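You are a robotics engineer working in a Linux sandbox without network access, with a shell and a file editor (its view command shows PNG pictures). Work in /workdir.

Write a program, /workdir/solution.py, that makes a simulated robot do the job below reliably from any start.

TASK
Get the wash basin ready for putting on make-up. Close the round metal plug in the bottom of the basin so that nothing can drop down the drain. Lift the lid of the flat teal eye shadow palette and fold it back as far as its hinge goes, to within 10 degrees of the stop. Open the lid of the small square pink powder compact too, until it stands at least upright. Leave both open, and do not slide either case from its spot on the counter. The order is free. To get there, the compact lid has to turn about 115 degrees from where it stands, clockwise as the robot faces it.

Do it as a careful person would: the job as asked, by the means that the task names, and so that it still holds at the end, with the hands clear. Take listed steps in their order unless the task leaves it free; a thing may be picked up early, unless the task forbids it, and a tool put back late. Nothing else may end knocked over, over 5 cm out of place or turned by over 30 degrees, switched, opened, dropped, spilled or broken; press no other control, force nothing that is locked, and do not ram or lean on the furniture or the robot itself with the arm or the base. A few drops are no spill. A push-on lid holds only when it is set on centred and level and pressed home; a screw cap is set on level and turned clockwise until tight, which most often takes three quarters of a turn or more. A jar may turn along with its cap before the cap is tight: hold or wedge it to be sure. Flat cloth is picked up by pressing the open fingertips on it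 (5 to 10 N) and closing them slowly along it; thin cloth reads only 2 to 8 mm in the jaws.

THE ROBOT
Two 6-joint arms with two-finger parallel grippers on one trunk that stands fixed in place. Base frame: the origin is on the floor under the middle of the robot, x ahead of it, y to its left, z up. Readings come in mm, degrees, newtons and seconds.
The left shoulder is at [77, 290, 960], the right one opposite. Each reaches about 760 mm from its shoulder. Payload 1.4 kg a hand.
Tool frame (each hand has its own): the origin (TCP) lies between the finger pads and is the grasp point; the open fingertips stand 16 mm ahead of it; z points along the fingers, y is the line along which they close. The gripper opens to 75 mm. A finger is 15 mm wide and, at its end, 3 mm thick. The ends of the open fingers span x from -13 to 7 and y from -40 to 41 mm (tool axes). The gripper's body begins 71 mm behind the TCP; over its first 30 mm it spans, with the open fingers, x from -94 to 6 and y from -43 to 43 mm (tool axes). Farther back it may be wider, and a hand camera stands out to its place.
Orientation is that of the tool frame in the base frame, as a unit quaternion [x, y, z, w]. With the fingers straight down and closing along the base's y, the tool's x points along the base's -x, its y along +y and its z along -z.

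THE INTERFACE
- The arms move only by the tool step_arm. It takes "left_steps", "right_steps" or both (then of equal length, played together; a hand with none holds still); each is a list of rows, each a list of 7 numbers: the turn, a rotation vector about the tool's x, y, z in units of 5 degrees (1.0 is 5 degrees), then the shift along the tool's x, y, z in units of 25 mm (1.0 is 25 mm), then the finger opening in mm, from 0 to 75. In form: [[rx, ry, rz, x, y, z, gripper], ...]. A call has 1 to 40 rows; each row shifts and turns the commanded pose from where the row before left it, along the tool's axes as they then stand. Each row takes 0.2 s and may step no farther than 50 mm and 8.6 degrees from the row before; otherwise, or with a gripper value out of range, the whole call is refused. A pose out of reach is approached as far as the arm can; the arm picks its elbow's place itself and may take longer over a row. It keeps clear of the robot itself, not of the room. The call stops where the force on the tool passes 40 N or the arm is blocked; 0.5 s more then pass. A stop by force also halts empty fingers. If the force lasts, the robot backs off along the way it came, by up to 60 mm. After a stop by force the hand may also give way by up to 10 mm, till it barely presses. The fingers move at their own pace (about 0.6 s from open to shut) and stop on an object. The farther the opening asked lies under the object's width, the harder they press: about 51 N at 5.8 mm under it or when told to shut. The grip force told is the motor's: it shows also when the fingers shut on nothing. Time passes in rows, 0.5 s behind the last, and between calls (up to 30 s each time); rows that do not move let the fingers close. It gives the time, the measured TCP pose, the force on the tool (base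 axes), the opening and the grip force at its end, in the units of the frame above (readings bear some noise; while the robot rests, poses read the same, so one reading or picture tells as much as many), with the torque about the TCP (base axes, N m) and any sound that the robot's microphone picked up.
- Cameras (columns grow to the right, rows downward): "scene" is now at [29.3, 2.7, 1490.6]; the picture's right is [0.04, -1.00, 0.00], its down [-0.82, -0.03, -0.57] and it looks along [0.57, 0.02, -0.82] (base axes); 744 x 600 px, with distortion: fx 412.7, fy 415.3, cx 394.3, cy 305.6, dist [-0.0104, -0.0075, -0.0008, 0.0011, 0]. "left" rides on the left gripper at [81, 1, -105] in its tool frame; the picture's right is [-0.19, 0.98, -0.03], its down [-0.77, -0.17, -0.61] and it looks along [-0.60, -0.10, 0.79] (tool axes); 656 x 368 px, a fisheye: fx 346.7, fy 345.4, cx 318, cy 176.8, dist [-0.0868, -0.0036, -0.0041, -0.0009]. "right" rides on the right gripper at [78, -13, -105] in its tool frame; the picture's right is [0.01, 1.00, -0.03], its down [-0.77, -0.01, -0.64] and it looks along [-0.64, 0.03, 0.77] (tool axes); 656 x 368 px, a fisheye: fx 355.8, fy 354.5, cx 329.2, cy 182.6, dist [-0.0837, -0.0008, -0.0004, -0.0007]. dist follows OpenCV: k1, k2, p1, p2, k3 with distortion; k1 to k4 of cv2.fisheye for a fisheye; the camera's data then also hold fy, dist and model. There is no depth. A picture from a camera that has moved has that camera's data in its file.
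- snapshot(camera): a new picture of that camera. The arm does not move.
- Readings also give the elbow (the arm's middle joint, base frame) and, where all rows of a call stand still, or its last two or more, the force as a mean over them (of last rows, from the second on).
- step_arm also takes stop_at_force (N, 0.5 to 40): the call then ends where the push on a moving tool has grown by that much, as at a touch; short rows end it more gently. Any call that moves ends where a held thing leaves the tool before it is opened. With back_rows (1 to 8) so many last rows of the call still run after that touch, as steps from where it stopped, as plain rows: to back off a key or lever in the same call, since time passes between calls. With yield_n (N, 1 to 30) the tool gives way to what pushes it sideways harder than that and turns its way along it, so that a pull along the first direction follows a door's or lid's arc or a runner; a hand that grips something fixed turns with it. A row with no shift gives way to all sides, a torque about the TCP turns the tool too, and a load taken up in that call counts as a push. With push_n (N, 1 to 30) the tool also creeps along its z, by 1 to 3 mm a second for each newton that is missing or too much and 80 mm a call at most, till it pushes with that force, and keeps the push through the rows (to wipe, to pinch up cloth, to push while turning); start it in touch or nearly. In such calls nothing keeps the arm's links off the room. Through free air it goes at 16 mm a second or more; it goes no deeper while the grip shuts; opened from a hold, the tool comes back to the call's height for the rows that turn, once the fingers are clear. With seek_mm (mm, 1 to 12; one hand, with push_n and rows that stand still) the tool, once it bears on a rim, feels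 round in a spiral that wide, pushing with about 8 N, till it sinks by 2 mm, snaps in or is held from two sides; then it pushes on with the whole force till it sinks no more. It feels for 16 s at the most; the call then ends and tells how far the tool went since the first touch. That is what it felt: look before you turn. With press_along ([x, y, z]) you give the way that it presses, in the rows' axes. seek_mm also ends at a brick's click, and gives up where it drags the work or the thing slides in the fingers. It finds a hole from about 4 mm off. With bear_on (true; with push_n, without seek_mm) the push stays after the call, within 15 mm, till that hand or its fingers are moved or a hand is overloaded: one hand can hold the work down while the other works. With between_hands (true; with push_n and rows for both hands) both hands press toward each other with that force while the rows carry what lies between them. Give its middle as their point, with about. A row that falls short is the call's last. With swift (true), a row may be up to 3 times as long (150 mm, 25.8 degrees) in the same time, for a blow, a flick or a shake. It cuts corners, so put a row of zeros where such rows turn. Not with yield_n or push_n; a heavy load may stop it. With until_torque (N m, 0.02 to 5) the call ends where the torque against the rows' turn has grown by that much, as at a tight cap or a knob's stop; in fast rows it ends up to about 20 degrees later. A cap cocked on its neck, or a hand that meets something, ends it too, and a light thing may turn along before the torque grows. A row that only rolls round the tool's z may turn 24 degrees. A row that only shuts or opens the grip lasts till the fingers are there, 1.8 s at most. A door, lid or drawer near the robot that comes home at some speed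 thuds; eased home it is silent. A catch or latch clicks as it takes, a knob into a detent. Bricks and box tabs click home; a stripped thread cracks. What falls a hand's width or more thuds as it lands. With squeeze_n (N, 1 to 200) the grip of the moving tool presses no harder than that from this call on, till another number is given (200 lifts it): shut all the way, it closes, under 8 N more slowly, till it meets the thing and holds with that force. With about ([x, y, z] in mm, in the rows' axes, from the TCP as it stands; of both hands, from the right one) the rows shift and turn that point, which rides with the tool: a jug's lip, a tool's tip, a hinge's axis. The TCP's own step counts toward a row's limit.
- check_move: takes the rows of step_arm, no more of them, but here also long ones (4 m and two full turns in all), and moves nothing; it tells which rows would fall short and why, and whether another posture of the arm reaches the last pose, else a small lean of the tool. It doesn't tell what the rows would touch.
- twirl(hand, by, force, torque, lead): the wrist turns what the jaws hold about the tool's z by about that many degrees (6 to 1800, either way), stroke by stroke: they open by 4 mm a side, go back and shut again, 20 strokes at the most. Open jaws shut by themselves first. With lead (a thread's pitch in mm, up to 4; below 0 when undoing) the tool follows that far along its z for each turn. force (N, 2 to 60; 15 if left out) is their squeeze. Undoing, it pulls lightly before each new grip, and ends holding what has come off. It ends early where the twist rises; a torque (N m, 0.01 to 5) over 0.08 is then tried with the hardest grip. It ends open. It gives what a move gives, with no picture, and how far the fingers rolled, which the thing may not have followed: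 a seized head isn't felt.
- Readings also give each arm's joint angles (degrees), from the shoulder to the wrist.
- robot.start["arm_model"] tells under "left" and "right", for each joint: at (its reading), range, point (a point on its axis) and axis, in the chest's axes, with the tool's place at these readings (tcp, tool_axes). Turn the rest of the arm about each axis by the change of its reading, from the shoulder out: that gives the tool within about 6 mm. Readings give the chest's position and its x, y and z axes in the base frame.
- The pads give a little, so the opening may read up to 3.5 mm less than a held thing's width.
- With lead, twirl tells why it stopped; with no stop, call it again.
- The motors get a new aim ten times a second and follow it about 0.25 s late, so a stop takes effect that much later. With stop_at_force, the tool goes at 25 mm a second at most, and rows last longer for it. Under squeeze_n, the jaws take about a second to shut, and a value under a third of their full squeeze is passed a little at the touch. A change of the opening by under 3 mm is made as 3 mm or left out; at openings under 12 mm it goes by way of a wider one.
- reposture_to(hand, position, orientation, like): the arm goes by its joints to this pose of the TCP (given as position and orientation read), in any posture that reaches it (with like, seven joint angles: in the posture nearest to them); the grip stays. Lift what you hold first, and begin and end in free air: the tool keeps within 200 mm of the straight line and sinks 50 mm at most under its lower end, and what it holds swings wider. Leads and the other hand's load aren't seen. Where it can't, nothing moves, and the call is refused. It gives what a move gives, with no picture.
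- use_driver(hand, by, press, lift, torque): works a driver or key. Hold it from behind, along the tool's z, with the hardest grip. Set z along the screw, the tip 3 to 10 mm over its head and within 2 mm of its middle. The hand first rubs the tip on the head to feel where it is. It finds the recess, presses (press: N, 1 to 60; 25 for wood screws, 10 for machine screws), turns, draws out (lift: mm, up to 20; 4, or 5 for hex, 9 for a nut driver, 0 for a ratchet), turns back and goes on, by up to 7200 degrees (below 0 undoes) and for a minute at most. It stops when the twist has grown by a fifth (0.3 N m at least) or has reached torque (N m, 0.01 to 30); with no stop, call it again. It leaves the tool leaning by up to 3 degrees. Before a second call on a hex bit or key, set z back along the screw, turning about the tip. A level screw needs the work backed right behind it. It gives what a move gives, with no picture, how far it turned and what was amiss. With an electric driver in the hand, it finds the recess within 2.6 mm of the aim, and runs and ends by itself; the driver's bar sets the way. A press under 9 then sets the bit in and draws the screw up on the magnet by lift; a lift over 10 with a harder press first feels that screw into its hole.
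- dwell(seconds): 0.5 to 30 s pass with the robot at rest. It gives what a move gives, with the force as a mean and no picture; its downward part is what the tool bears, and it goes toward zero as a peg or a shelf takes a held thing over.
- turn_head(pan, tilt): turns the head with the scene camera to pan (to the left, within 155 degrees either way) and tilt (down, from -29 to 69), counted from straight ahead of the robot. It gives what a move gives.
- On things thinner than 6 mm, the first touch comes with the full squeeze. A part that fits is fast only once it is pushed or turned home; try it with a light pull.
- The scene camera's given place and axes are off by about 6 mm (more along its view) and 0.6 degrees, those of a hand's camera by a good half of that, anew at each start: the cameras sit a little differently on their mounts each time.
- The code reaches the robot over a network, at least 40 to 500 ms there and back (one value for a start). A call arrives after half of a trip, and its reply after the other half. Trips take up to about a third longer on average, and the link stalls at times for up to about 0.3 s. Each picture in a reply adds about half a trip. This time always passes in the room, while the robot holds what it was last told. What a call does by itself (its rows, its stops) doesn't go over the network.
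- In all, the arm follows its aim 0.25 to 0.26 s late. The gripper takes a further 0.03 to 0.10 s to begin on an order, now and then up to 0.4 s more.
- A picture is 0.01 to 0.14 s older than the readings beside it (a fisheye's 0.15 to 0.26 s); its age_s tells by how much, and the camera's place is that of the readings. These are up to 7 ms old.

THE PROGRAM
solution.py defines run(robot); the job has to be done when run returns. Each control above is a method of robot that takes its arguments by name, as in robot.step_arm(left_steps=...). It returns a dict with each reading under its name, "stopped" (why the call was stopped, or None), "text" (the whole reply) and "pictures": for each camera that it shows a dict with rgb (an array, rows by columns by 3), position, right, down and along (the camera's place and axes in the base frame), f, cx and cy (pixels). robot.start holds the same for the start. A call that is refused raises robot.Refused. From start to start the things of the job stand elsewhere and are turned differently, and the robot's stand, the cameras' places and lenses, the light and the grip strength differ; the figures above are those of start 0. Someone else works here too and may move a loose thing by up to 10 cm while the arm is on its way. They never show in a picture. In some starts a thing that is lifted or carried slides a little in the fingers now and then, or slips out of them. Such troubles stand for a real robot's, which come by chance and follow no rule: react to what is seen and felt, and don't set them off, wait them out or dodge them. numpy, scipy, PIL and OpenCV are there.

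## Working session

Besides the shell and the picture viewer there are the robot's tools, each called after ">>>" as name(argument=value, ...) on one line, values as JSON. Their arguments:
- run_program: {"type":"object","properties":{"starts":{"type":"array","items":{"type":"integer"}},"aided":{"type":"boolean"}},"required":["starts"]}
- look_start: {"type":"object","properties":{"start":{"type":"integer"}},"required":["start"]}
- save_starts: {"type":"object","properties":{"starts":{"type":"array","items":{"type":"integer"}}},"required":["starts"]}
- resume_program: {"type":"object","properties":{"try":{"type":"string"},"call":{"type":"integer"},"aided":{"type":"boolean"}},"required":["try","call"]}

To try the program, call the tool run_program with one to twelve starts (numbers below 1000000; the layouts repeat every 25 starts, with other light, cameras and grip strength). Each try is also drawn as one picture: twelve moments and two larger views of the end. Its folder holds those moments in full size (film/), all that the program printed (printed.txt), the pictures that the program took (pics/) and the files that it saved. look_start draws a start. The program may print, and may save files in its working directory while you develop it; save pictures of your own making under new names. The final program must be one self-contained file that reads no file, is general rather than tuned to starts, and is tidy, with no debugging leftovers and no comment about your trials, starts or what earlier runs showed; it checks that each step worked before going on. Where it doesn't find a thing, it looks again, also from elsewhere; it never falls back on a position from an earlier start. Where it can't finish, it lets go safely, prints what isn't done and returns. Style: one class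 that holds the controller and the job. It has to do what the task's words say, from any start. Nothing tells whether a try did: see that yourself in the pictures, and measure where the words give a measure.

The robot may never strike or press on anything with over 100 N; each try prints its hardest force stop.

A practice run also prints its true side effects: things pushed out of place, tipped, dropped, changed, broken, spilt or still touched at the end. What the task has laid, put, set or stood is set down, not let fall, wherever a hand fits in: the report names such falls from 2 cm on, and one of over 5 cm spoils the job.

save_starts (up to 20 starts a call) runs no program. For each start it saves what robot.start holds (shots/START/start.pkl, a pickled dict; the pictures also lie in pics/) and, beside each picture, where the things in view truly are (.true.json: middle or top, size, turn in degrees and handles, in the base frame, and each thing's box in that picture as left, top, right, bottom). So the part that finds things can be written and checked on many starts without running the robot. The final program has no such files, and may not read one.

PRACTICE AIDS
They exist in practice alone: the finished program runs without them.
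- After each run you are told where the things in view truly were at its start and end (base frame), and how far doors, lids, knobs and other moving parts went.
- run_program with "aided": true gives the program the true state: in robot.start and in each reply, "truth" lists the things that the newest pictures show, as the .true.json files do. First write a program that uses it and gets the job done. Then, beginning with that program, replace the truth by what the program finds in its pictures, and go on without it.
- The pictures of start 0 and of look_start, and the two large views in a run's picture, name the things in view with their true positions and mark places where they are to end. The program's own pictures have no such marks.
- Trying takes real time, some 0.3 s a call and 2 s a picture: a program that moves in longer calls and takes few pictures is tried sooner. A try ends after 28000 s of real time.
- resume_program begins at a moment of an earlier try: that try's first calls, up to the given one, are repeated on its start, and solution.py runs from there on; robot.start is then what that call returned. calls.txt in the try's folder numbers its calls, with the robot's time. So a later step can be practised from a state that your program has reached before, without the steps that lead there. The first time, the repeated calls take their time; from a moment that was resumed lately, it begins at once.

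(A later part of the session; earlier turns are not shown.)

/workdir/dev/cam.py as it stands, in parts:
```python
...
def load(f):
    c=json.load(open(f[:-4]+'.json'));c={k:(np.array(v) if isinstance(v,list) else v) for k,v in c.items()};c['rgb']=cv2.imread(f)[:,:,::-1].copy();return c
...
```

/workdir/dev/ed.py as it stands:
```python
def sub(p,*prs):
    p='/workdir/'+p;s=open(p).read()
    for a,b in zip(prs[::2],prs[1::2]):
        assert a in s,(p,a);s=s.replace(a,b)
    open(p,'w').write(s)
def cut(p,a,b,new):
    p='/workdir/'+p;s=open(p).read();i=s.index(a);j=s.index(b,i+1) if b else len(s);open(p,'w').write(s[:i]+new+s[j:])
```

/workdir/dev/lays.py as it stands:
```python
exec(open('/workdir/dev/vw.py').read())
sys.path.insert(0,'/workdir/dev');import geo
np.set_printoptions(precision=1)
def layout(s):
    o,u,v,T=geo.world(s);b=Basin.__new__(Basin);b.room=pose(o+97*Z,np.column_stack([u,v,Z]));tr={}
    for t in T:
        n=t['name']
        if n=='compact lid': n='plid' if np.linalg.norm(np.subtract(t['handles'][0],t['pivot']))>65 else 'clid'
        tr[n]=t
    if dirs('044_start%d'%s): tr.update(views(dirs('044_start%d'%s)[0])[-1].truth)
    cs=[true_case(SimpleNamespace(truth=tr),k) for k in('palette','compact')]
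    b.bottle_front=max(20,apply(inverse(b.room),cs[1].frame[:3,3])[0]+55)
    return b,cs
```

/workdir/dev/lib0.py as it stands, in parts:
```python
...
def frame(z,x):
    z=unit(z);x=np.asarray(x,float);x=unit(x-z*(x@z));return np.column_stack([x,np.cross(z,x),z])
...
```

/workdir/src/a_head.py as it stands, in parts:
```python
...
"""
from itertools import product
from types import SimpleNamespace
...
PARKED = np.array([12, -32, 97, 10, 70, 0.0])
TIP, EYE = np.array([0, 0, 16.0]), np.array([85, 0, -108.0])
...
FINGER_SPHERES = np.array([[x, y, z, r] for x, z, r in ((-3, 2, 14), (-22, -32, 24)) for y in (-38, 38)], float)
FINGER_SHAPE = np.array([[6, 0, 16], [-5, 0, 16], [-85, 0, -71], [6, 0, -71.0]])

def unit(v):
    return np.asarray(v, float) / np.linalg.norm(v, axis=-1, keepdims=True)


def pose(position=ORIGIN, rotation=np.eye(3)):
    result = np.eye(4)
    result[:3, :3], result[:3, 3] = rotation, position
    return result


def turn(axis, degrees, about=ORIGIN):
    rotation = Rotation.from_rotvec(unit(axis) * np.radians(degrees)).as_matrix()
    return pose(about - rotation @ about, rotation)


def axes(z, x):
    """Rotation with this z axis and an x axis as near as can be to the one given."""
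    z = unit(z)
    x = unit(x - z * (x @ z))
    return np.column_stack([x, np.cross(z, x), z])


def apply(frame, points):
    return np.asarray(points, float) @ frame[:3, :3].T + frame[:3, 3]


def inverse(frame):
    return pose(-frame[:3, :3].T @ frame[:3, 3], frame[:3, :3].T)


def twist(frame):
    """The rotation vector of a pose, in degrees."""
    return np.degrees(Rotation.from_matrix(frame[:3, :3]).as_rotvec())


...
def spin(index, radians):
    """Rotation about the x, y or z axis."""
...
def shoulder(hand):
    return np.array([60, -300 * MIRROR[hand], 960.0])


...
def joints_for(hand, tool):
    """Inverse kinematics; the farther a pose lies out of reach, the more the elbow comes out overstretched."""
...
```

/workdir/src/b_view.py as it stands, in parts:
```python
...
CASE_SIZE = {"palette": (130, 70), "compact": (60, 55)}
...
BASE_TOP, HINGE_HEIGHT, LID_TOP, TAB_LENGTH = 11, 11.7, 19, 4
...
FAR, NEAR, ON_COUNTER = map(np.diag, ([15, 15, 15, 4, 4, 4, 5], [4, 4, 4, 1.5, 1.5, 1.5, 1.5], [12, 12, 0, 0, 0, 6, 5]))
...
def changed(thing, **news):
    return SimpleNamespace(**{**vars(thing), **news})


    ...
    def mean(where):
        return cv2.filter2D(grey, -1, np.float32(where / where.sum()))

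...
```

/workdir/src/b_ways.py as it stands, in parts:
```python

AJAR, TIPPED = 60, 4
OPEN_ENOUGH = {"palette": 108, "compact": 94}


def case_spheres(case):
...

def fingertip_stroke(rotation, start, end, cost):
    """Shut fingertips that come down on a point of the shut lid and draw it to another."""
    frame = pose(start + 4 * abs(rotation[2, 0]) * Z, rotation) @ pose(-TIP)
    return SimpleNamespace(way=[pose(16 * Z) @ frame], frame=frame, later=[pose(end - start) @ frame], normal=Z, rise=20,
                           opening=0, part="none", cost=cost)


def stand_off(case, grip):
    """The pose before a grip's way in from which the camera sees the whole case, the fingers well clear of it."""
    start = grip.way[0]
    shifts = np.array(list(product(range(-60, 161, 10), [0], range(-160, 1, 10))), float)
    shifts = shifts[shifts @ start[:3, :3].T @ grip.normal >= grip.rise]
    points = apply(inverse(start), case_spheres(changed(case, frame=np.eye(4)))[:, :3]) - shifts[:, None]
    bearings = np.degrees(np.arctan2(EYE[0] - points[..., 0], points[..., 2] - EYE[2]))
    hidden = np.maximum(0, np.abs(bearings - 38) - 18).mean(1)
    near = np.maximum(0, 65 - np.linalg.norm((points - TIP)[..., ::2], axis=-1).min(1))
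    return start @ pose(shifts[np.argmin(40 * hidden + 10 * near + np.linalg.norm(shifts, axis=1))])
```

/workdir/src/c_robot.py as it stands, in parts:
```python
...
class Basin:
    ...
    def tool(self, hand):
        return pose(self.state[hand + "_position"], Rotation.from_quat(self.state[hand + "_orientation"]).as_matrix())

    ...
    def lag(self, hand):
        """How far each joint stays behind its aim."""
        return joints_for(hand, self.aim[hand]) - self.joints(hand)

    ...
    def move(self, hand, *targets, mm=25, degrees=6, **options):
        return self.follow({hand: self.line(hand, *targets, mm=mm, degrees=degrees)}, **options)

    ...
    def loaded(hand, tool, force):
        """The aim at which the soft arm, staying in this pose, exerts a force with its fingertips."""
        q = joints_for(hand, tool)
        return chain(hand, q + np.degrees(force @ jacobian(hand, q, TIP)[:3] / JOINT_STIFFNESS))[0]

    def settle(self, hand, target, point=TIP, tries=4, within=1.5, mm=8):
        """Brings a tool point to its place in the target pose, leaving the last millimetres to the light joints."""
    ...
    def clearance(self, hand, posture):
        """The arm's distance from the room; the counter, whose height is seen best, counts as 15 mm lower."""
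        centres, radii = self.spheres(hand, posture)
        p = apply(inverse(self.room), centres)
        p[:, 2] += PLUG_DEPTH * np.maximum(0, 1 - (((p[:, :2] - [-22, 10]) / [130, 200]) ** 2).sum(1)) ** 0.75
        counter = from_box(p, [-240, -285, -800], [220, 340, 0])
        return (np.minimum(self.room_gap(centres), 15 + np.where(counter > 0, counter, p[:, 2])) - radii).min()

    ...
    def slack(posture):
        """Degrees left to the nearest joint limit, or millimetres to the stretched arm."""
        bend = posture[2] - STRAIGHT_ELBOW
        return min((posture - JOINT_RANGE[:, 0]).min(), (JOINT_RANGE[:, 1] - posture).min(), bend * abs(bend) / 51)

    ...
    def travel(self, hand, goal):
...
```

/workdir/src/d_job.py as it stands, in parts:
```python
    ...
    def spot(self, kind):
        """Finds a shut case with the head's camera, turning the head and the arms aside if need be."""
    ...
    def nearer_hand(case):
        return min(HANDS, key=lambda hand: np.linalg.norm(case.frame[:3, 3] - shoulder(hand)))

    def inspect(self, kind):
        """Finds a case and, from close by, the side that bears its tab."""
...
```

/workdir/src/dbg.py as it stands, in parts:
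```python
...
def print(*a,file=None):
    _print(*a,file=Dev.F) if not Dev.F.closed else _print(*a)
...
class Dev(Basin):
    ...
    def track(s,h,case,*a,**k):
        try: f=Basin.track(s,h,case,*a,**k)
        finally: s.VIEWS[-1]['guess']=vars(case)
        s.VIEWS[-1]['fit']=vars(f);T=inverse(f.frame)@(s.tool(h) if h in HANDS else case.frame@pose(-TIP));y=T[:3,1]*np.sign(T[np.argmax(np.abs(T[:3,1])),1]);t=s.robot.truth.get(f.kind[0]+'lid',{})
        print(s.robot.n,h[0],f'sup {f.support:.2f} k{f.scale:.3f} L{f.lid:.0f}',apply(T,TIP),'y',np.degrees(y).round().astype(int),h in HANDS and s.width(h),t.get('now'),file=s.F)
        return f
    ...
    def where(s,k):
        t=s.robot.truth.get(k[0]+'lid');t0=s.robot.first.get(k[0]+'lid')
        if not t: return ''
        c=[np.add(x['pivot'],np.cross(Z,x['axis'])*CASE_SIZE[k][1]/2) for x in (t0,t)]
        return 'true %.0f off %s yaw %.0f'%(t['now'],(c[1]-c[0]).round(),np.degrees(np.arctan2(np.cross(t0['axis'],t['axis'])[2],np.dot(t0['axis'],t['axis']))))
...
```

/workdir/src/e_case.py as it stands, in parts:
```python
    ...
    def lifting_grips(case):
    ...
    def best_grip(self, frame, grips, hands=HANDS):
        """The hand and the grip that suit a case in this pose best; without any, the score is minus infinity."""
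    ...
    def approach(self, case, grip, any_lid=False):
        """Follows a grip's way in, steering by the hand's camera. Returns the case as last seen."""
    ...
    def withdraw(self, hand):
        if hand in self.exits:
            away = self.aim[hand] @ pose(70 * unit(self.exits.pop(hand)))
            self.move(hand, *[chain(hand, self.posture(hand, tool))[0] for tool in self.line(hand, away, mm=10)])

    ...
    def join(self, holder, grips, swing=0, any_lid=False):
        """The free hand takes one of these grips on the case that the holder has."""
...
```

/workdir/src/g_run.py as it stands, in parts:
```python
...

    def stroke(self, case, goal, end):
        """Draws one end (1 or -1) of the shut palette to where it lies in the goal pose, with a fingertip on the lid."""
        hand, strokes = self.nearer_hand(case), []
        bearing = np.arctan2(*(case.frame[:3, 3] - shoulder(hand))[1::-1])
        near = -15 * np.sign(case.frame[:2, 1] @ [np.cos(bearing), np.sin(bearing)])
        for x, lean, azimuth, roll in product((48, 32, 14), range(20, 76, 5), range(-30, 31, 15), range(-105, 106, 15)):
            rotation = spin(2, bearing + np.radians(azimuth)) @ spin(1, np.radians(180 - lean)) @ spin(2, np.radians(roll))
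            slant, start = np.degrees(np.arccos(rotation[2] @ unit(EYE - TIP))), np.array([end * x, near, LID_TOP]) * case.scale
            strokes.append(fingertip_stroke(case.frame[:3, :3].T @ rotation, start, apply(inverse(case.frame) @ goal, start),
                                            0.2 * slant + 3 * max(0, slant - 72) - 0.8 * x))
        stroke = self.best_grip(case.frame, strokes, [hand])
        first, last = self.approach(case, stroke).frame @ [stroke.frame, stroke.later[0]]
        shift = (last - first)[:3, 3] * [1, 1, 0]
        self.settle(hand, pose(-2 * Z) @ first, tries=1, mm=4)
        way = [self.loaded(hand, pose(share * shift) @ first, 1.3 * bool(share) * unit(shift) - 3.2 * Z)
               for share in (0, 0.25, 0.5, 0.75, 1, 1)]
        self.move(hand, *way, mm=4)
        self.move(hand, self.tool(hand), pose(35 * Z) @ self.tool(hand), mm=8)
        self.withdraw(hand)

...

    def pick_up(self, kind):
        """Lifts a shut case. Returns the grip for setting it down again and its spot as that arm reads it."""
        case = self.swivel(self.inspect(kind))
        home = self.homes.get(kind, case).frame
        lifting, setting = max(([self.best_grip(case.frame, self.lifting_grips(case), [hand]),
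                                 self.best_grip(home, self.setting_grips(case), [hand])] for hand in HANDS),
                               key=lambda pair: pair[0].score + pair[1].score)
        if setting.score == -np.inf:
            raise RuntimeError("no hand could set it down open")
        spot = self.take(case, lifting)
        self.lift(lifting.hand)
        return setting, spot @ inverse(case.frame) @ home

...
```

```bash
cd /workdir && cat > dev/o13.py <<'E'
exec(open('/workdir/dev/lays.py').read())
SHUT=np.array([[x,s*(3+.1*back),16-back] for back in range(0,40,2) for x in (6,-5-.92*back) for s in (-1,1)])
def push(case,R,x,side):
    P=SHUT@R.T;lift=6-P[:,2].min();P[:,2]+=lift
    low=P[P[:,2]<LID_TOP-1];c=low[np.argmin(side*low[:,1])];tip=P[P[:,2].argmin()]
    over=side*(tip[1]-c[1])
    return pose([x-c[0],side*35*case.scale-c[1],lift],R),over
def best(b,c,f,x,side):
    out=(-999,)
    yaw=np.arctan2(*(f[:3,3]-shoulder('left'))[1::-1])
    for lean,az,roll in product(range(20,76,5),(-30,-15,0,15,30),range(-120,121,15)):
        R=spin(2,yaw+np.radians(az))@spin(1,np.radians(180-lean))@spin(2,np.radians(roll))
        T,over=push(c,f[:3,:3].T@R,x,side)
        q=joints_for('left',f@T);s=b.slack(q)
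        if s>-15:
            g=b.clearance('left',q);out=max(out,(min(s,25)-2*max(0,14-s)-max(0,35-g)-5*max(0,19-g)-.5*over,lean,roll,s,g,over))
    return '%4.0f'%out[0]+('(%d %d s%.0f g%.0f o%.0f)'%out[1:] if out[1:] else '')
for s,A in ((3,(-1,-25,1,25)),(5,(1,25,50,-1,-25,-50)),(18,(-1,-25,-50,1,25,50)),(24,(1,25)),(11,(1,-1)),(23,(1,-1))):
    b,(c,_)=layout(s);b.held={}
    for a in A:
        f=c.frame@turn(Z,a);o='';n=-np.sign(f[:2,1]@(f[:2,3]-shoulder('left')[:2]))
        for side,x in ((n,55),(-n,55),(-n,35)):
            x=-side*np.sign(a)*x
            p=apply(f,[x,35*side,19]);o+=' | %.0f '%np.hypot(*(p-shoulder('left'))[:2])+best(b,c,f,x,side)
        print(s,a,'wall %.0f'%(apply(inverse(b.room)@f,np.array(list(product((-65,65),(-35,35),[0])))*c.scale)[:,1].max()),o,flush=True)
    G=b.lifting_grips(c);print('   lift',[(a,round(max(-99,b.best_grip(c.frame@turn(Z,a),G,['left']).score))) for a in range(-80,81,10)])
E
python dev/o13.py
```

```text
3 -1 wall 344  | 533  -94(70 45 s41 g2 o5) | 626   19(45 15 s31 g36 o12) | 620   18(45 45 s35 g38 o14)
3 -25 wall 345  | 557 -192(75 45 s33 g-14 o7) | 605   21(35 90 s30 g37 o8) | 607   20(40 30 s29 g38 o9)
3 1 wall 345  | 562   23(35 90 s55 g37 o5) | 600 -283(60 45 s60 g-28 o22) | 604 -166(60 45 s59 g-8 o22)
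3 25 wall 347  | 589   23(35 90 s54 g37 o4) | 574 -307(60 45 s60 g-32 o23) | 585 -210(60 45 s59 g-16 o23)
   lift [(-80, 4), (-70, 12), (-60, 17), (-50, 11), (-40, 11), (-30, -15), (-20, -99), (-10, -99), (0, -99), (10, -99), (20, -99), (30, -99), (40, -99), (50, -99), (60, -82), (70, -65), (80, -49)]
5 1 wall 339  | 669   24(65 105 s32 g41 o3) | 735 -182(65 -45 s-14 g5 o27) | 734 -107(65 -45 s-15 g18 o27)
5 25 wall 329  | 695   24(75 90 s37 g36 o2) | 710 -111(55 75 s-9 g14 o21) | 717  -97(55 -45 s-14 g19 o19)
5 50 wall 306  | 723   24(65 90 s33 g39 o2) | 682  -15(60 -45 s34 g17 o21) | 696   -8(60 -45 s19 g19 o21)
5 -1 wall 340  | 667   22(50 -45 s46 g35 o5) | 736  -65(60 75 s-7 g30 o25) | 735  -83(75 -30 s-4 g17 o37)
5 -25 wall 336  | 693    8(55 -45 s35 g21 o5) | 712   14(60 -75 s26 g36 o22) | 718    5(60 -75 s20 g31 o22)
5 -50 wall 338  | 721  -17(60 -45 s21 g16 o5) | 684   20(60 -45 s35 g53 o10) | 698   18(60 -45 s23 g37 o10)
   lift [(-80, 12), (-70, 6), (-60, -4), (-50, 5), (-40, -99), (-30, -99), (-20, -99), (-10, -99), (0, -99), (10, -99), (20, -99), (30, -99), (40, -99), (50, -87), (60, -3), (70, 6), (80, 12)]
18 -1 wall 333  | 675   22(65 -15 s58 g38 o6) | 763 -999 | 758 -999
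18 -25 wall 335  | 699   22(60 -15 s30 g43 o6) | 740  -75(65 75 s-8 g27 o32) | 744  -92(75 -15 s-13 g29 o37)
18 -50 wall 329  | 728    9(70 -30 s31 g22 o5) | 713   11(60 90 s22 g40 o23) | 724  -11(60 105 s10 g33 o22)
18 1 wall 332  | 697   24(75 90 s26 g36 o1) | 743 -181(60 -75 s-15 g6 o25) | 745 -174(75 -45 s-15 g8 o36)
18 25 wall 316  | 724   25(75 90 s26 g36 o1) | 716  -90(70 -45 s10 g10 o36) | 727  -88(65 -45 s-6 g17 o30)
18 50 wall 300  | 751   19(65 75 s20 g37 o2) | 688    6(65 -30 s27 g27 o23) | 705    1(55 60 s23 g21 o15)
   lift [(-80, 17), (-70, 11), (-60, -5), (-50, -99), (-40, -99), (-30, -99), (-20, -99), (-10, -99), (0, -99), (10, -99), (20, -99), (30, -99), (40, -91), (50, -14), (60, -3), (70, 2), (80, 5)]
24 1 wall 327  | 710   24(75 90 s31 g36 o1) | 725 -143(55 -90 s-10 g10 o24) | 732 -110(65 -45 s-11 g16 o30)
24 25 wall 308  | 736   24(75 90 s31 g36 o1) | 698  -35(55 75 s22 g14 o20) | 712  -60(65 -45 s10 g14 o27)
   lift [(-80, 11), (-70, -22), (-60, -99), (-50, -99), (-40, -99), (-30, -99), (-20, -99), (-10, -99), (0, -99), (10, -99), (20, -99), (30, -72), (40, -10), (50, -1), (60, 2), (70, 2), (80, 0)]
11 1 wall 331  | 548   24(75 90 s29 g35 o2) | 560  -84(55 90 s50 g5 o21) | 567  -52(50 90 s54 g10 o17)
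11 -1 wall 333  | 496   23(35 90 s30 g36 o4) | 606   17(55 -15 s57 g36 o17) | 597   13(40 90 s30 g29 o11)
   lift [(-80, 18), (-70, 18), (-60, 18), (-50, 18), (-40, 5), (-30, -99), (-20, -99), (-10, -99), (0, -99), (10, -99), (20, -89), (30, -10), (40, 3), (50, 10), (60, 14), (70, 16), (80, 18)]
23 1 wall 321  | 567   23(35 90 s40 g36 o5) | 596  -64(55 60 s61 g8 o19) | 601    8(50 60 s54 g26 o16)
23 -1 wall 321  | 530   21(55 30 s59 g37 o7) | 629   21(35 -75 s25 g35 o9) | 622   21(35 -60 s26 g43 o9)
   lift [(-80, 18), (-70, 18), (-60, 17), (-50, 12), (-40, 5), (-30, -99), (-20, -99), (-10, -99), (0, -99), (10, -96), (20, -30), (30, -5), (40, 5), (50, 16), (60, 16), (70, 18), (80, 18)]
```

```bash
cd /workdir && cat > dev/j9.py <<'E'
def drag(self,case,end,x,way,force):
    hand, strokes = 'left', []
    bearing = np.arctan2(*(case.frame[:3, 3] - shoulder(hand))[1::-1])
    near = -15 * np.sign(case.frame[:2, 1] @ [np.cos(bearing), np.sin(bearing)])
    for lean, azimuth, roll in product(range(20, 76, 5), range(-30, 31, 15), range(-105, 106, 15)):
        rotation = spin(2, bearing + np.radians(azimuth)) @ spin(1, np.radians(180 - lean)) @ spin(2, np.radians(roll))
        slant, start = np.degrees(np.arccos(rotation[2] @ unit(EYE - TIP))), np.array([end * x, near, LID_TOP]) * case.scale
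        strokes.append(fingertip_stroke(case.frame[:3, :3].T @ rotation, start, start+way*Y, 0.2 * slant + 3 * max(0, slant - 72)))
    stroke = self.best_grip(case.frame, strokes, [hand])
    case=self.approach(case, stroke)
    first, last = case.frame @ [stroke.frame, stroke.later[0]]
    shift = (last - first)[:3, 3] * [1, 1, 0]
    self.settle(hand, pose(-2 * Z) @ first, tries=1, mm=4)
    f0=inverse(case.frame)
    for share in (0,.25,.5,.75,1):
        self.move(hand,*[self.loaded(hand, pose(share * shift) @ first, 0.4*force * bool(share) * unit(shift) - force * Z)]*2,mm=4)
        case=self.track(hand,case,2*NEAR)
        print('   read',apply(f0@self.tool(hand),TIP),self.lag(hand),self.where('palette'))
    self.move(hand, self.tool(hand), pose(35 * Z) @ self.tool(hand), mm=8)
    self.withdraw(hand)
    case=self.track(hand,case,FAR);print('END',self.where('palette'))
    return case
def job(b):
    case=b.inspect('palette')
    case=drag(b,case,1,48,-30,2)
    case=drag(b,case,-1,48,30,2)
    case=drag(b,case,1,48,-30,5)
E
src/mk j9 071_start18 palette; python - <<'E'
import pickle
print(pickle.load(open('/workdir/runs/071_start18/log.pkl','rb'))['marks'].keys())
E
src/mk j9 071_start18 plug
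```

```text
/workdir/runs/071_start18 call ['268']
dict_keys(['plug', 'palette'])
/workdir/runs/071_start18 call ['13']
```

>>> resume_program(try="071_start18", call=17, aided=true)

```text
start 18: the program ran to its end; ended at 54 s after 31 calls; force stops 0; side effects: palette tipped; palette was pushed out of place; palette/lid is still touched; picture: runs/072_start18/film.png
truly, at the start (base frame, mm): basin stopper middle [552.0, -23.0, 710.0], slid to 14.0 (shut 0.0, open 14.0); compact lid middle [314.0, -96.0, 822.0], turned to -0.0 degrees (shut 0.0, open 115.0); powder compact middle [315.0, -96.0, 813.0], turned -102.0 degrees; soap pump middle [468.0, -222.0, 982.0], slid to -0.0 (shut 0.0, open 12.0); soap bottle middle [462.0, -226.0, 885.0], turned -173.0 degrees; bath soap box middle [507.0, -298.0, 1065.0], turned -137.0 degrees; small rubber duck middle [548.0, -244.0, 1068.0], turned -167.0 degrees; tip-out tray middle [444.0, 152.0, 674.0], turned to -0.0 degrees (shut 0.0, open 40.0); toothbrush middle [596.0, -243.0, 1140.0], turned -47.0 degrees; cold basin tap middle [595.0, -192.0, 856.0], turned to 0.0 degrees (shut 0.0, open 120.0)
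truly, at the end (base frame, mm): basin stopper middle [552.0, -23.0, 710.0], slid to 14.0 (shut 0.0, open 14.0); compact lid middle [697.0, 118.0, 824.0], turned to -0.0 degrees (shut 0.0, open 115.0); compact lid middle [314.0, -96.0, 822.0], turned to -0.0 degrees (shut 0.0, open 115.0); eye shadow palette middle [706.0, 123.0, 821.0], turned 107.0 degrees; hot basin tap middle [676.0, -117.0, 856.0], turned to 0.0 degrees (shut 0.0, open 120.0); drain lift rod middle [647.0, -167.0, 879.0], slid to -0.0 (shut 0.0, open 20.0); tip-out tray middle [444.0, 152.0, 674.0], turned to -0.0 degrees (shut 0.0, open 40.0); cold basin tap middle [595.0, -192.0, 856.0], turned to 0.0 degrees (shut 0.0, open 120.0); toothbrush middle [596.0, -243.0, 1140.0], turned -47.0 degrees; bath soap box middle [507.0, -298.0, 1065.0], turned -137.0 degrees; small rubber duck middle [548.0, -244.0, 1068.0], turned -167.0 degrees; soap pump middle [468.0, -222.0, 982.0], slid to -0.0 (shut 0.0, open 12.0); soap bottle middle [462.0, -226.0, 885.0], turned -173.0 degrees; powder compact middle [315.0, -96.0, 813.0], turned -102.0 degrees; right mirror door middle [469.0, -273.0, 1738.0], slid to 0.0 (shut 0.0, open 225.0)
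truly, parts that move: basin stopper slides from 0 (shut) to 14 (open) mm: 14 at the start, 14 to 14 on the way, 14 at the end; compact lid turns from 0 (shut) to 115 (open) degrees: -0 at the start, -0 to -0 on the way, -0 at the end; soap pump slides from 0 (shut) to 12 (open) mm: -0 at the start, -0 to -0 on the way, -0 at the end; tip-out tray turns from 0 (shut) to 40 (open) degrees: -0 at the start, -0 to -0 on the way, -0 at the end; cold basin tap turns from 0 (shut) to 120 (open) degrees: 0 at the start, 0 to 0 on the way, 0 at the end; bathroom light switch turns from 0 (shut) to 50 (open) degrees: 50 at the start, 50 to 50 on the way, 50 at the end; fan switch turns from 0 (shut) to 50 (open) degrees: -0 at the start, -0 to -0 on the way, -0 at the end; compact lid turns from 0 (shut) to 115 (open) degrees: -0 at the start, -0 to -0 on the way, -0 at the end
```

```bash
cd /workdir && dev/tr 072 all
```

```text
== runs/072_start18 48 54.3 s snapshot
3 l sup 0.95 k1.066 L0 [-70.   52.9  66.3] y [  3 -40  40] 74.9 -0.0
7 l sup 0.88 k1.066 L0 [-73.8 -85.   84.7] y [ 3 30 49] 74.9 -0.0
10 l sup 0.71 k1.066 L0 [-41.8 -49.2  73. ] y [ 6 31 48] 0.0 -0.0
12 l sup 0.82 k1.066 L0 [ 10.3 -33.   46.3] y [ 6 32 47] 0.0 -0.0
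16 l sup 0.78 k1.066 L0 [ 48.  -13.5  29.3] y [ 6 33 47] 0.0 -0.0
20 l sup 0.92 k1.066 L0 [ 53.3 -12.3  42.6] y [ 6 32 47] 0.0 -0.0
23 l sup 0.74 k1.066 L0 [ 51.3 -20.4  25.1] y [ 6 32 47] 0.0 -0.0
   read [ 51.1 -17.   21.6] [-0.   1.6 -0.2  2.6 -0.6  0.2] true -0 off [0. 1. 0.] yaw -1
25 l sup 0.79 k1.066 L0 [ 50.5 -24.7  24.6] y [ 5 31 48] 0.0 -0.0
   read [ 51.1 -20.8  19.8] [ 0.2  0.8  0.2  4.7 -0.4  0.4] true -0 off [-1.  1.  0.] yaw -1
27 l sup 0.82 k1.066 L0 [ 50.2 -30.8  24.4] y [ 5 32 47] 0.0 -0.0
   read [ 50.8 -28.   19.1] [ 0.2  0.7  0.6  4.4 -0.5  0.5] true -0 off [-1.  0.  0.] yaw -1
29 l sup 0.78 k1.066 L0 [ 53.8 -33.2  22.1] y [ 1 42 39] 0.0 -0.0
   read [ 52.1 -37.6  15.2] [ 0.1  0.6  0.6  3.7 -0.4  0.7] true -0 off [-4. -1. -1.] yaw -1
    case=drag(b,case,1,48,-30,2)
  File "solution.py", line 1491, in drag
    case=self.track(hand,case,2*NEAR)
  File "solution.py", line 1424, in track
    try: f=Basin.track(s,h,case,*a,**k)
  File "solution.py", line 906, in track
    raise RuntimeError(f"the {name} camera has lost the {case.kind}")
RuntimeError: the left camera has lost the palette
```

```bash
cd /workdir && cat > /tmp/e.py <<'E'
exec(open('/workdir/dev/ed.py').read())
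sub('src/a_head.py','''FINGER_SHAPE = np''','''SHUT_FINGERS = np.array([[x, y * (3 + back / 10), 16 - back]
                         for back in range(0, 40, 2) for x in (6, -5 - 0.92 * back) for y in (-1, 1)])
FINGER_SHAPE = np''')
cut('src/b_ways.py','def fingertip_stroke','def stand_off','''def side_push(rotation, point, outward, motions):
    """Shut fingertips that come down beside a point of the case's rim and follow it through the case's motions."""
    fingers = SHUT_FINGERS @ rotation.T
    lowest = fingers[fingers[:, 2].argmin()]
    low = fingers[fingers[:, 2] < lowest[2] + 11]
    touch = low[(low @ outward).argmin()]
    frame = pose(np.r_[(point - touch)[:2], 7 - lowest[2]], rotation)
    before, slant = pose(6 * outward) @ frame, np.degrees(np.arccos(rotation[2] @ unit(EYE - TIP)))
    return SimpleNamespace(way=[pose(24 * Z) @ before, before], frame=before, normal=Z, rise=20, opening=0, part="none",
                           later=[pose(apply(motion, point) - point) @ frame for motion in motions], motion=motions[-1],
                           outward=outward, cost=0.5 * (lowest - touch) @ outward + 0.05 * slant + 3 * max(0, slant - 72))


''')
cut('src/g_run.py','    def stroke','    def pick_up','''    def best_push(self, case, spot, degrees):
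        """The push within reach that turns the shut palette by most of this angle while it keeps to its spot, or None."""
        def allowed(frame):
            placed = apply(inverse(self.room) @ frame, corners)
            return (np.linalg.norm(frame[:2, 3] - spot[:2]) < LEEWAY and placed[:, 1].max() < max(348, now.max() + 8)
                    and placed[:, 1].mean() > min(238, now.mean() - 3))

        half, sense, options = np.r_[CASE_SIZE[case.kind], 0] * case.scale / 2, np.sign(degrees), []
        corners, hand = half * list(product((-1, 1), (-1, 1), [0])), self.nearer_hand(case)
        now, away = apply(inverse(self.room) @ case.frame, corners)[:, 1], unit((case.frame[:3, 3] - shoulder(hand)) * [1, 1, 0])
        for (outward, share, grip), side in product(((Y, 0.8, 0), (Y, 0.55, 0), (Y, 0.3, 0), (X, 0.4, 0.55)), (1, -1)):
            outward, along = side * outward, sense * side * np.cross(Z, outward)
            point, force = half * (outward + share * along), grip * along - outward
            pivot = np.cross(Z, force) * DRAG_RADIUS ** 2 / np.cross(point, force)[2]
            angles = list(takewhile(lambda angle: allowed(case.frame @ turn(Z, angle, pivot)), np.arange(sense, degrees, sense)))
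            if len(angles) > 3:
                motions = [turn(Z, angle, pivot) for angle in np.linspace(0, angles[-1], 6)[1:]]
                options.append((len(angles) - 0.2 * away @ case.frame[:3, :3] @ motions[-1][:3, 3], point, outward, motions))
        rotations = [case.frame[:3, :3].T @ axes(Z, away) @ Rotation.from_euler("ZYZ", angles, degrees=True).as_matrix()
                     for angles in product(range(-30, 31, 15), range(105, 161, 5), range(-105, 106, 15))]
        for _, *option in sorted(options, key=lambda item: -item[0]):
            push = self.best_grip(case.frame, [side_push(rotation, *option) for rotation in rotations], [hand])
            if push.score > -15:
                return push
        return None

    def turning_plan(self, case, spot):
        """Pushes that turn the palette on its spot until the jaws can get across it; none if they can as it lies."""
        def score(frame):
            return self.best_grip(frame, grips, [self.nearer_hand(case)]).score

        grips = self.lifting_grips(case)
        plans = [(score(case.frame) + 15, [])]
        for sense in (1, -1) * bool(plans[0][0] < -5):
            turned, pushes = case, []
            for _ in range(4):
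                wanted = max(range(10, 91, 10), key=lambda angle: score(turned.frame @ turn(Z, sense * angle)) - 0.5 * angle)
                pushes = pushes + [self.best_push(turned, spot, sense * wanted)]
                if pushes[-1] is None:
                    break
                turned = changed(turned, frame=turned.frame @ pushes[-1].motion)
                plans.append((score(turned.frame) - 3 * len(pushes), pushes))
                if plans[-1][0] > -10:
                    break
        return max(plans, key=lambda plan: plan[0])[1]

    def swivel(self, case):
        """Turns the palette on its spot, if need be, with a look after each push. Returns it as it then lies."""
        for _ in range(8 * (case.kind == "palette")):
            pushes = self.turning_plan(case, self.homes.get(case.kind, case).frame[:3, 3])
            if not pushes:
                break
            push, hand = pushes[0], pushes[0].hand
            frame = self.approach(case, push).frame
            for tool in push.later:
                self.settle(hand, frame @ tool, tries=2, within=3, mm=4)
            self.move(hand, pose(30 * Z + 8 * frame[:3, :3] @ push.outward) @ self.aim[hand], mm=8)
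            self.withdraw(hand)
            self.travel(hand, PARKED)
            found = self.spot(case.kind)
            case = changed(found, frame=found.frame @ turn(Z, 180 * (found.frame[:3, 1] @ case.frame[:3, 1] < 0)))
        return case

''')
sub('src/a_head.py','import product','import product, takewhile')
sub('src/b_ways.py','AJAR, TIPPED = 60, 4\n','AJAR, TIPPED = 60, 4\nLEEWAY = 30  # how far the palette\'s middle may swing out while it is turned\nDRAG_RADIUS = 66  # where the counter\'s friction acts on it\n')
E
python /tmp/e.py; cat > dev/o14.py <<'E'
exec(open('/workdir/dev/lays.py').read())
import time
for s in map(int,sys.argv[1:]):
    b,(c,_)=layout(s);b.held={};t=time.time();P=b.turning_plan(c,c.frame[:3,3]);f=c.frame;print(s,'k',round(c.scale,2),'%.0f s'%(time.time()-t))
    for p in P:
        f=f@p.motion;r=inverse(b.room)@f;print('   ',apply(p.frame,TIP),p.outward,'sc %.0f'%p.score,'->',r[:2,3],(f-c.frame)[:2,3],twist(inverse(c.frame)@f)[2].round(),round(max(-99,b.best_grip(f,b.lifting_grips(c)).score)))
E
python dev/o14.py 3 5 11 18 23 24
```

```text
3 k 1.01 18 s
    [-55.1 -57.6  11. ] [-0. -1. -0.] sc 15 -> [-98.7 272.5] [-28.9   0.7] -20.0 -21
5 k 1.02 15 s
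11 k 0.96 9 s
    [74.6 11.5  8.9] [1. 0. 0.] sc 18 -> [-48.5 296.7] [-22.2  18.6] 16.0 -99
    [-76.9 -11.9  11.5] [-1. -0. -0.] sc 14 -> [  2.2 278.5] [29.3  2.9] 46.0 7
18 k 1.05 14 s
23 k 1.08 12 s
    [-82.7   3.8   8.7] [-1. -0. -0.] sc 22 -> [-101.2  263.7] [-17.6  23.1] -18.0 -99
    [39.4 47.7 11.6] [0. 1. 0.] sc -9 -> [-63.9 260.2] [19.2 16.6] -37.0 -16
    [-60.  -52.6   9.1] [-0. -1. -0.] sc 19 -> [-82.7 268. ] [ 1.1 25.8] -52.0 12
24 k 0.98 13 s
```

```bash
cd /workdir && cat > dev/o15.py <<'E'
exec(open('/workdir/dev/lays.py').read())
import time
LEE=float(sys.argv[1])
TYPES=[(side*o,sh,g,n) for (o,sh,g,n),side in product(((Y,.85,0,'L'),(Y,.55,0,'M'),(Y,.25,0,'S'),(X,.4,.55,'E')),(1,-1))]
def run(s):
    b,(c,_)=layout(s);b.held={};half=np.r_[130,70,0]*c.scale/2;G=b.lifting_grips(c);away=unit((c.frame[:3,3]-shoulder('left'))*[1,1,0])
    R0=[axes(Z,away)@Rotation.from_euler("ZYZ",a,degrees=True).as_matrix() for a in product(range(-30,31,15),range(105,161,5),range(-105,106,15))]
    r=inverse(b.room)@c.frame;p0=complex(*r[:2,3]);h0=complex(*r[:2,0]);cor=np.array([complex(a*half[0],d*half[1]) for a in(-1,1) for d in(-1,1)]);cache={}
    def fr(p,h): return b.room@pose([p.real,p.imag,r[2,3]],spin(2,np.angle(h)))
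    def gen(p,h,deg,depth):
        if abs(deg)<2: yield [];return
        if not depth: return
        sg=np.sign(deg)
        for i,(o,sh,g,n) in enumerate(TYPES):
            al=sg*np.cross(Z,o);pt=half*(o+sh*al);F=g*al-o;pv=np.cross(Z,F)*DRAG_RADIUS**2/np.cross(pt,F)[2];pv=complex(*pv[:2])
            A=sg*np.arange(1,abs(deg)+1);e=np.exp(1j*np.radians(A));P=p+h*pv*(1-e);H=h*e
            ok=(abs(P-p0)<LEE)&((P[:,None]+H[:,None]*cor).imag.max(1)<max(350,(p+h*cor).imag.max()+8))&(P.imag>min(236,p.imag-3))
            k=int(np.cumprod(ok).sum())
            for j in {k,k//2,3*k//4}:
                if j>3:
                    for rest in gen(P[j-1],H[j-1],deg-A[j-1],depth-1): yield [(p,h,i,A[j-1],pt,pv,P[j-1],H[j-1])]+rest
    def reach(p,h,i,a,pt,pv,*_):
        key=(round(p.real/8),round(p.imag/8),round(np.angle(h,1)/6),i,np.sign(a))
        if key not in cache:
            f=fr(p,h);m=[turn(Z,a,np.array([pv.real,pv.imag,0]))]
            cache[key]=b.best_grip(f,[side_push(f[:3,:3].T@R,pt,TYPES[i][0],m) for R in R0],['left']).score
        return cache[key]
    for deg in GOAL[s]:
        found=0
        for depth in (1,2,3,4):
            S=sorted((q for q in gen(p0,h0,deg,depth) if len(q)==depth),key=lambda q:max(abs(e[6]-p0) for e in q))
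            for q in S:
                if all(reach(*e)>-15 for e in q):
                    print(s,deg,len(cache),' | '.join('%s%+d %d sc%.0f (%.0f %.0f)'%(TYPES[e[2]][3],np.sign(fr(*e[:2])[:3,:3]@TYPES[e[2]][0]@(away if TYPES[e[2]][3]!='E' else b.room[:3,1])),e[3],reach(*e),(e[6]-p0).real,(e[6]-p0).imag) for e in q),'lift',round(max(-99,b.best_grip(fr(*q[-1][6:]),G).score)),flush=True);found+=1
                    if found>1: break
            if found: break
        else: print(s,deg,'none',len(cache))
GOAL={3:(-35,),5:(-50,60),18:(-60,55),24:(45,),11:(35,-40),23:(35,-40)}
for s in sys.argv[2:]: run(int(s))
E
nproc; for s in 3 5 18 24 11 23; do timeout 500 python dev/o15.py 32 $s & done; wait
```

```text
2
23 35 5 M+1 7 sc-0 (-12 -6) | L-1 28 sc20 (13 18) lift -49
11 35 5 E-1 12 sc20 (-15 15) | E+1 23 sc14 (21 -4) lift 0
11 35 7 E+1 12 sc15 (15 -15) | E-1 23 sc12 (-21 4) lift -6
23 35 8 M+1 5 sc-0 (-9 -4) | L-1 30 sc20 (19 21) lift -76
23 -40 10 M+1 -10 sc17 (-19 -6) | L-1 -30 sc1 (19 -8) lift -8
11 -40 9 L+1 -16 sc9 (-11 -20) | L-1 -23 sc16 (13 1) lift -11
23 -40 12 L+1 -12 sc18 (-15 -4) | L-1 -28 sc-3 (21 -7) lift -9
11 -40 12 L-1 -9 sc20 (6 12) | L+1 -30 sc8 (-25 -18) lift 13
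3 -35 29 L+1 -11 sc15 (-15 -2) | S-1 -7 sc-1 (18 -3) | L+1 -16 sc15 (-4 2) lift 5
3 -35 71 M+1 -11 sc14 (-23 -2) | S-1 -8 sc-0 (14 -5) | L+1 -16 sc15 (-7 1) lift 5
24 45 none 277
5 -50 none 140
5 60 none 273
18 -60 none 178
18 55 none 454
```

```bash
cd /workdir && sed -i "s/else: print(s,deg,'none',len(cache))/else: print(s,deg,'none',len(cache),[(TYPES[k[3]][3],TYPES[k[3]][0].sum(),np.round(v)) for k,v in cache.items() if k[:3]==(round(p0.real\/8),round(p0.imag\/8),round(np.angle(h0,1)\/6)) and k[4]==np.sign(deg)].__repr__().replace('np.float64',''))/" dev/o15.py; for s in 5 18 24; do timeout 550 python dev/o15.py 42 $s & done; wait
```

```text
24 45 342 E+1 9 sc6 (8 -14) | E+1 6 sc19 (15 -22) | M-1 20 sc13 (23 20) | E+1 10 sc12 (39 13) lift -99
18 -60 none 282 [('L', (1.0), (-inf)), ('E', (-1.0), (-inf)), ('E', (1.0), (8.0)), ('L', (-1.0), (-12.0)), ('M', (1.0), (-inf)), ('S', (1.0), (-inf)), ('M', (-1.0), (6.0)), ('S', (-1.0), (18.0))]
18 55 376 E+1 7 sc-7 (4 -11) | E+1 5 sc12 (7 -18) | L-1 43 sc10 (19 35) lift -96
18 55 404 E+1 10 sc-7 (6 -15) | L-1 31 sc10 (19 22) | E+1 14 sc12 (40 12) lift -99
5 -50 none 275 [('L', (-1.0), (-inf)), ('L', (1.0), (-7.0)), ('E', (1.0), (-187.0)), ('M', (-1.0), (-inf)), ('S', (-1.0), (-inf)), ('M', (1.0), (12.0)), ('E', (-1.0), (21.0)), ('S', (1.0), (17.0))]
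5 60 none 450 [('L', (-1.0), (-inf)), ('E', (1.0), (-35.0)), ('M', (-1.0), (-inf)), ('S', (-1.0), (-inf)), ('L', (1.0), (19.0)), ('M', (1.0), (17.0)), ('S', (1.0), (16.0)), ('E', (-1.0), (-0.0))]
```

```bash
cd /workdir && ls -lt --time-style=+%H:%M dev/e*.py dev/j*.py | awk '{print $6,$7,$5}' | tr '\n' ';'; ls runs | sed 's/_start/:/' | tr '\n' ' '; echo; cat dev/e17.py dev/e18.py | cut -c1-220 | head -60
```

```text
01:39 dev/j9.py 1613;01:20 dev/j8.py 124;22:12 dev/j7.py 554;21:46 dev/j6.py 25;21:42 dev/j2.py 2054;21:42 dev/j5.py 149;21:06 dev/ed.py 303;20:27 dev/j4.py 634;20:21 dev/j3.py 532;19:18 dev/j1.py 413;19:03 dev/e18.py 616;18:59 dev/e17.py 447;18:54 dev/e16.py 574;18:52 dev/e15.py 633;18:49 dev/e14.py 413;18:46 dev/e13.py 740;18:32 dev/e12.py 624;18:26 dev/e11.py 759;18:16 dev/e10.py 821;18:13 dev/e9.py 576;17:34 dev/e8.py 678;17:29 dev/e7.py 434;17:26 dev/e6.py 804;17:21 dev/e5.py 867;17:17 dev/e4.py 1055;17:10 dev/e3.py 1249;17:06 dev/e2.py 643;16:58 dev/e1.py 1069;002:1 004:0 005:0 006:0 007:0 008:0 009:20 010:20 011:20 012:20 013:20 014:20 015:20 016:20 017:20 018:20 019:20 020:20 021:20 022:20 023:17 024:3 025:5 026:5 027:23 028:23 029:20 030:23 031:1 032:1 033:1 034:1 035:17 036:17 037:17 038:17 039:20 040:20 041:20 042:8 043:20 044:0 044:1 044:11 044:14 044:18 044:2 044:23 044:24 044:3 044:5 044:6 044:9 045:6 046:6 047:6 048:2 048:6 048:8 049:6 050:6 051:6 052:6 053:6 054:6 055:6 056:8 057:8 058:8 059:8 060:8 061:1 061:23 061:9 062:8 063:8 064:8 065:1 065:8 065:9 066:1 066:9 067:1 067:8 067:9 068:0 068:10 068:2 068:4 068:6 068:7 069:0 069:10 069:2 069:4 069:6 069:7 070:0 070:10 070:12 070:13 070:14 070:15 071:18 071:23 072:18 
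def job(b):
    h='right';K='clid'
    c,n,a,hd,pv=b.lid(K);k=b.scale(K);rad=unit((c-[60,-300,0])*[1,1,0])
    sa,sn=-np.sign(a@rad),-np.sign(n@rad)
    m=-unit(sn*n+sa*a);R=frame(m*.2-Z,-m);tp=np.array([0,0,16.]);b.quiet=True
    b.go(h,c+Z*60-m*25,R);b.calibrate(h);b.go(h,g=46)
    for z in(28,8): b.place(h,K,[sa*(30*k-6),sn*(27.5*k-6),z],R,tp,n=2)
    for f in(8,200):
        b.go(h,g=0,squeeze_n=f);b.go(h);print(b.where(h,K,tp));b.tell(K)
def job(b):
    h='right';K='clid';b.quiet=True
    p,R=b.pose('left');b.go('left',p+[30,60,80],R,g=75);b.go('left',[300,150,980],frame(-Z,[-1,0,0]))
    n=unit([1,1,0]);R=frame(-Z,-n);b.go(h,[320,-92,900],R,g=75);b.snap(h)
    c,n,a,hd,pv=b.lid(K);R=frame(-Z+n*.1,-n);tp=np.array([6,0,16.]);off=np.array([2,-8,-5.]);L=54
    b.go(h,g=0)
    def pt(th,deep): th=np.radians(th);return pv+off+n*L*np.cos(th)+Z*(L*np.sin(th)-deep)
    b.fine(h,pt(41,26)+n*10,2,R,tp);b.quiet=True
    for th in range(41,135,10):
        b.step(h,pt(th,max(10,26-(th-41)*.35)),R,tp);b.snap(h);print(th,end='');b.tell(K,'powder compact')
```

```bash
cd /workdir && cat > dev/j9.py <<'E'
def drag(self,case,x,y,way,force,rolls,opening=0,finger=0,leans=range(20, 76, 5)):
    hand, strokes = 'left', []
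    bearing = np.arctan2(*(case.frame[:3, 3] - shoulder(hand))[1::-1])
    for lean, azimuth, roll in product(leans, range(-30, 31, 15), rolls):
        rotation = spin(2, bearing + np.radians(azimuth)) @ spin(1, np.radians(180 - lean)) @ spin(2, np.radians(roll))
        slant, start = np.degrees(np.arccos(rotation[2] @ unit(EYE - TIP))), np.array([x, y, LID_TOP]) * case.scale
        R=case.frame[:3, :3].T @ rotation
        start=start-finger*opening/2*R[:,1]*np.sign(R[2,1])
        strokes.append(changed(fingertip_stroke(R, start, start+way*Y, 0.2 * slant + 3 * max(0, slant - 72)),opening=opening,tag=(lean,azimuth,roll)))
    stroke = self.best_grip(case.frame, strokes, [hand]);print('DRAG',force,stroke.tag,stroke.score,stroke.frame[:3,:3].T.ravel()*10)
    case=self.approach(case, stroke)
    first, last = case.frame @ [stroke.frame, stroke.later[0]]
    shift = (last - first)[:3, 3] * [1, 1, 0]
    self.settle(hand, pose(-2 * Z) @ first, tries=1, mm=4)
    f0=inverse(case.frame)
    for share in (0,.5,1):
        self.move(hand,*[self.loaded(hand, pose(share * shift) @ first, 0.3*force * bool(share) * unit(shift) - force * Z)]*2,mm=4)
        case=self.track(hand,case,2*NEAR)
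        print('   read',apply(f0@self.tool(hand),TIP),self.lag(hand),self.state['left_contact_force'],self.where('palette'))
    self.move(hand, self.tool(hand), pose(35 * Z) @ self.tool(hand), mm=8)
    self.withdraw(hand)
    case=self.track(hand,case,FAR);print('END',self.where('palette'))
    return case
def fingertip_stroke(rotation, start, end, cost):
    frame = pose(start + 4 * abs(rotation[2, 0]) * Z, rotation) @ pose(-TIP)
    return SimpleNamespace(way=[pose(16 * Z) @ frame], frame=frame, later=[pose(end - start) @ frame], normal=Z, rise=20,
                           opening=0, part="none", cost=cost)
def job(b):
    case=b.inspect('palette')
    case=drag(b,case,45,-2,-14,7,range(-105,106,15))
    case=drag(b,case,45,-2,-14,3,[0],6)
E
src/mk j9 071_start18 plug
```

```text
/workdir/runs/071_start18 call ['13']
```

>>> resume_program(try="071_start18", call=17, aided=true)

```text
start 18: the program ran to its end; ended at 107 s after 55 calls; force stops 0; side effects: none; picture: runs/073_start18/film.png
truly, at the start (base frame, mm): basin stopper middle [552.0, -23.0, 710.0], slid to 14.0 (shut 0.0, open 14.0); compact lid middle [314.0, -96.0, 822.0], turned to -0.0 degrees (shut 0.0, open 115.0); powder compact middle [315.0, -96.0, 813.0], turned -102.0 degrees; soap pump middle [468.0, -222.0, 982.0], slid to -0.0 (shut 0.0, open 12.0); soap bottle middle [462.0, -226.0, 885.0], turned -173.0 degrees; bath soap box middle [507.0, -298.0, 1065.0], turned -137.0 degrees; small rubber duck middle [548.0, -244.0, 1068.0], turned -167.0 degrees; tip-out tray middle [444.0, 152.0, 674.0], turned to -0.0 degrees (shut 0.0, open 40.0); toothbrush middle [596.0, -243.0, 1140.0], turned -47.0 degrees; cold basin tap middle [595.0, -192.0, 856.0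], turned to 0.0 degrees (shut 0.0, open 120.0)
truly, at the end (base frame, mm): basin stopper middle [552.0, -23.0, 710.0], slid to 14.0 (shut 0.0, open 14.0); compact lid middle [758.0, 135.0, 825.0], turned to -0.0 degrees (shut 0.0, open 115.0); compact lid middle [314.0, -96.0, 822.0], turned to -0.0 degrees (shut 0.0, open 115.0); eye shadow palette middle [757.0, 135.0, 815.0], turned 88.0 degrees; hot basin tap middle [676.0, -117.0, 856.0], turned to 0.0 degrees (shut 0.0, open 120.0); drain lift rod middle [647.0, -167.0, 879.0], slid to -0.0 (shut 0.0, open 20.0); cold basin tap middle [595.0, -192.0, 856.0], turned to 0.0 degrees (shut 0.0, open 120.0); toothbrush middle [596.0, -243.0, 1140.0], turned -47.0 degrees; tip-out tray middle [444.0, 152.0, 674.0], turned to -0.0 degrees (shut 0.0, open 40.0); bath soap box middle [507.0, -298.0, 1065.0], turned -137.0 degrees; small rubber duck middle [548.0, -244.0, 1068.0], turned -167.0 degrees; soap pump middle [468.0, -222.0, 982.0], slid to -0.0 (shut 0.0, open 12.0); fan switch middle [646.0, 362.0, 1203.0], turned to -0.0 degrees (shut 0.0, open 50.0); soap bottle middle [462.0, -226.0, 885.0], turned -173.0 degrees; right mirror door middle [469.0, -273.0, 1738.0], slid to 0.0 (shut 0.0, open 225.0); powder compact middle [315.0, -96.0, 813.0], turned -102.0 degrees
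truly, parts that move: basin stopper slides from 0 (shut) to 14 (open) mm: 14 at the start, 14 to 14 on the way, 14 at the end; compact lid turns from 0 (shut) to 115 (open) degrees: -0 at the start, -0 to -0 on the way, -0 at the end; soap pump slides from 0 (shut) to 12 (open) mm: -0 at the start, -0 to -0 on the way, -0 at the end; tip-out tray turns from 0 (shut) to 40 (open) degrees: -0 at the start, -0 to -0 on the way, -0 at the end; cold basin tap turns from 0 (shut) to 120 (open) degrees: 0 at the start, 0 to 0 on the way, 0 at the end; compact lid turns from 0 (shut) to 115 (open) degrees: -0 at the start, -0 to -0 on the way, -0 at the end; compact lid turns from 0 (shut) to 115 (open) degrees: -0 at the start, -0 to -0 on the way, -0 at the end; bathroom light switch turns from 0 (shut) to 50 (open) degrees: 50 at the start, 50 to 50 on the way, 50 at the end
```

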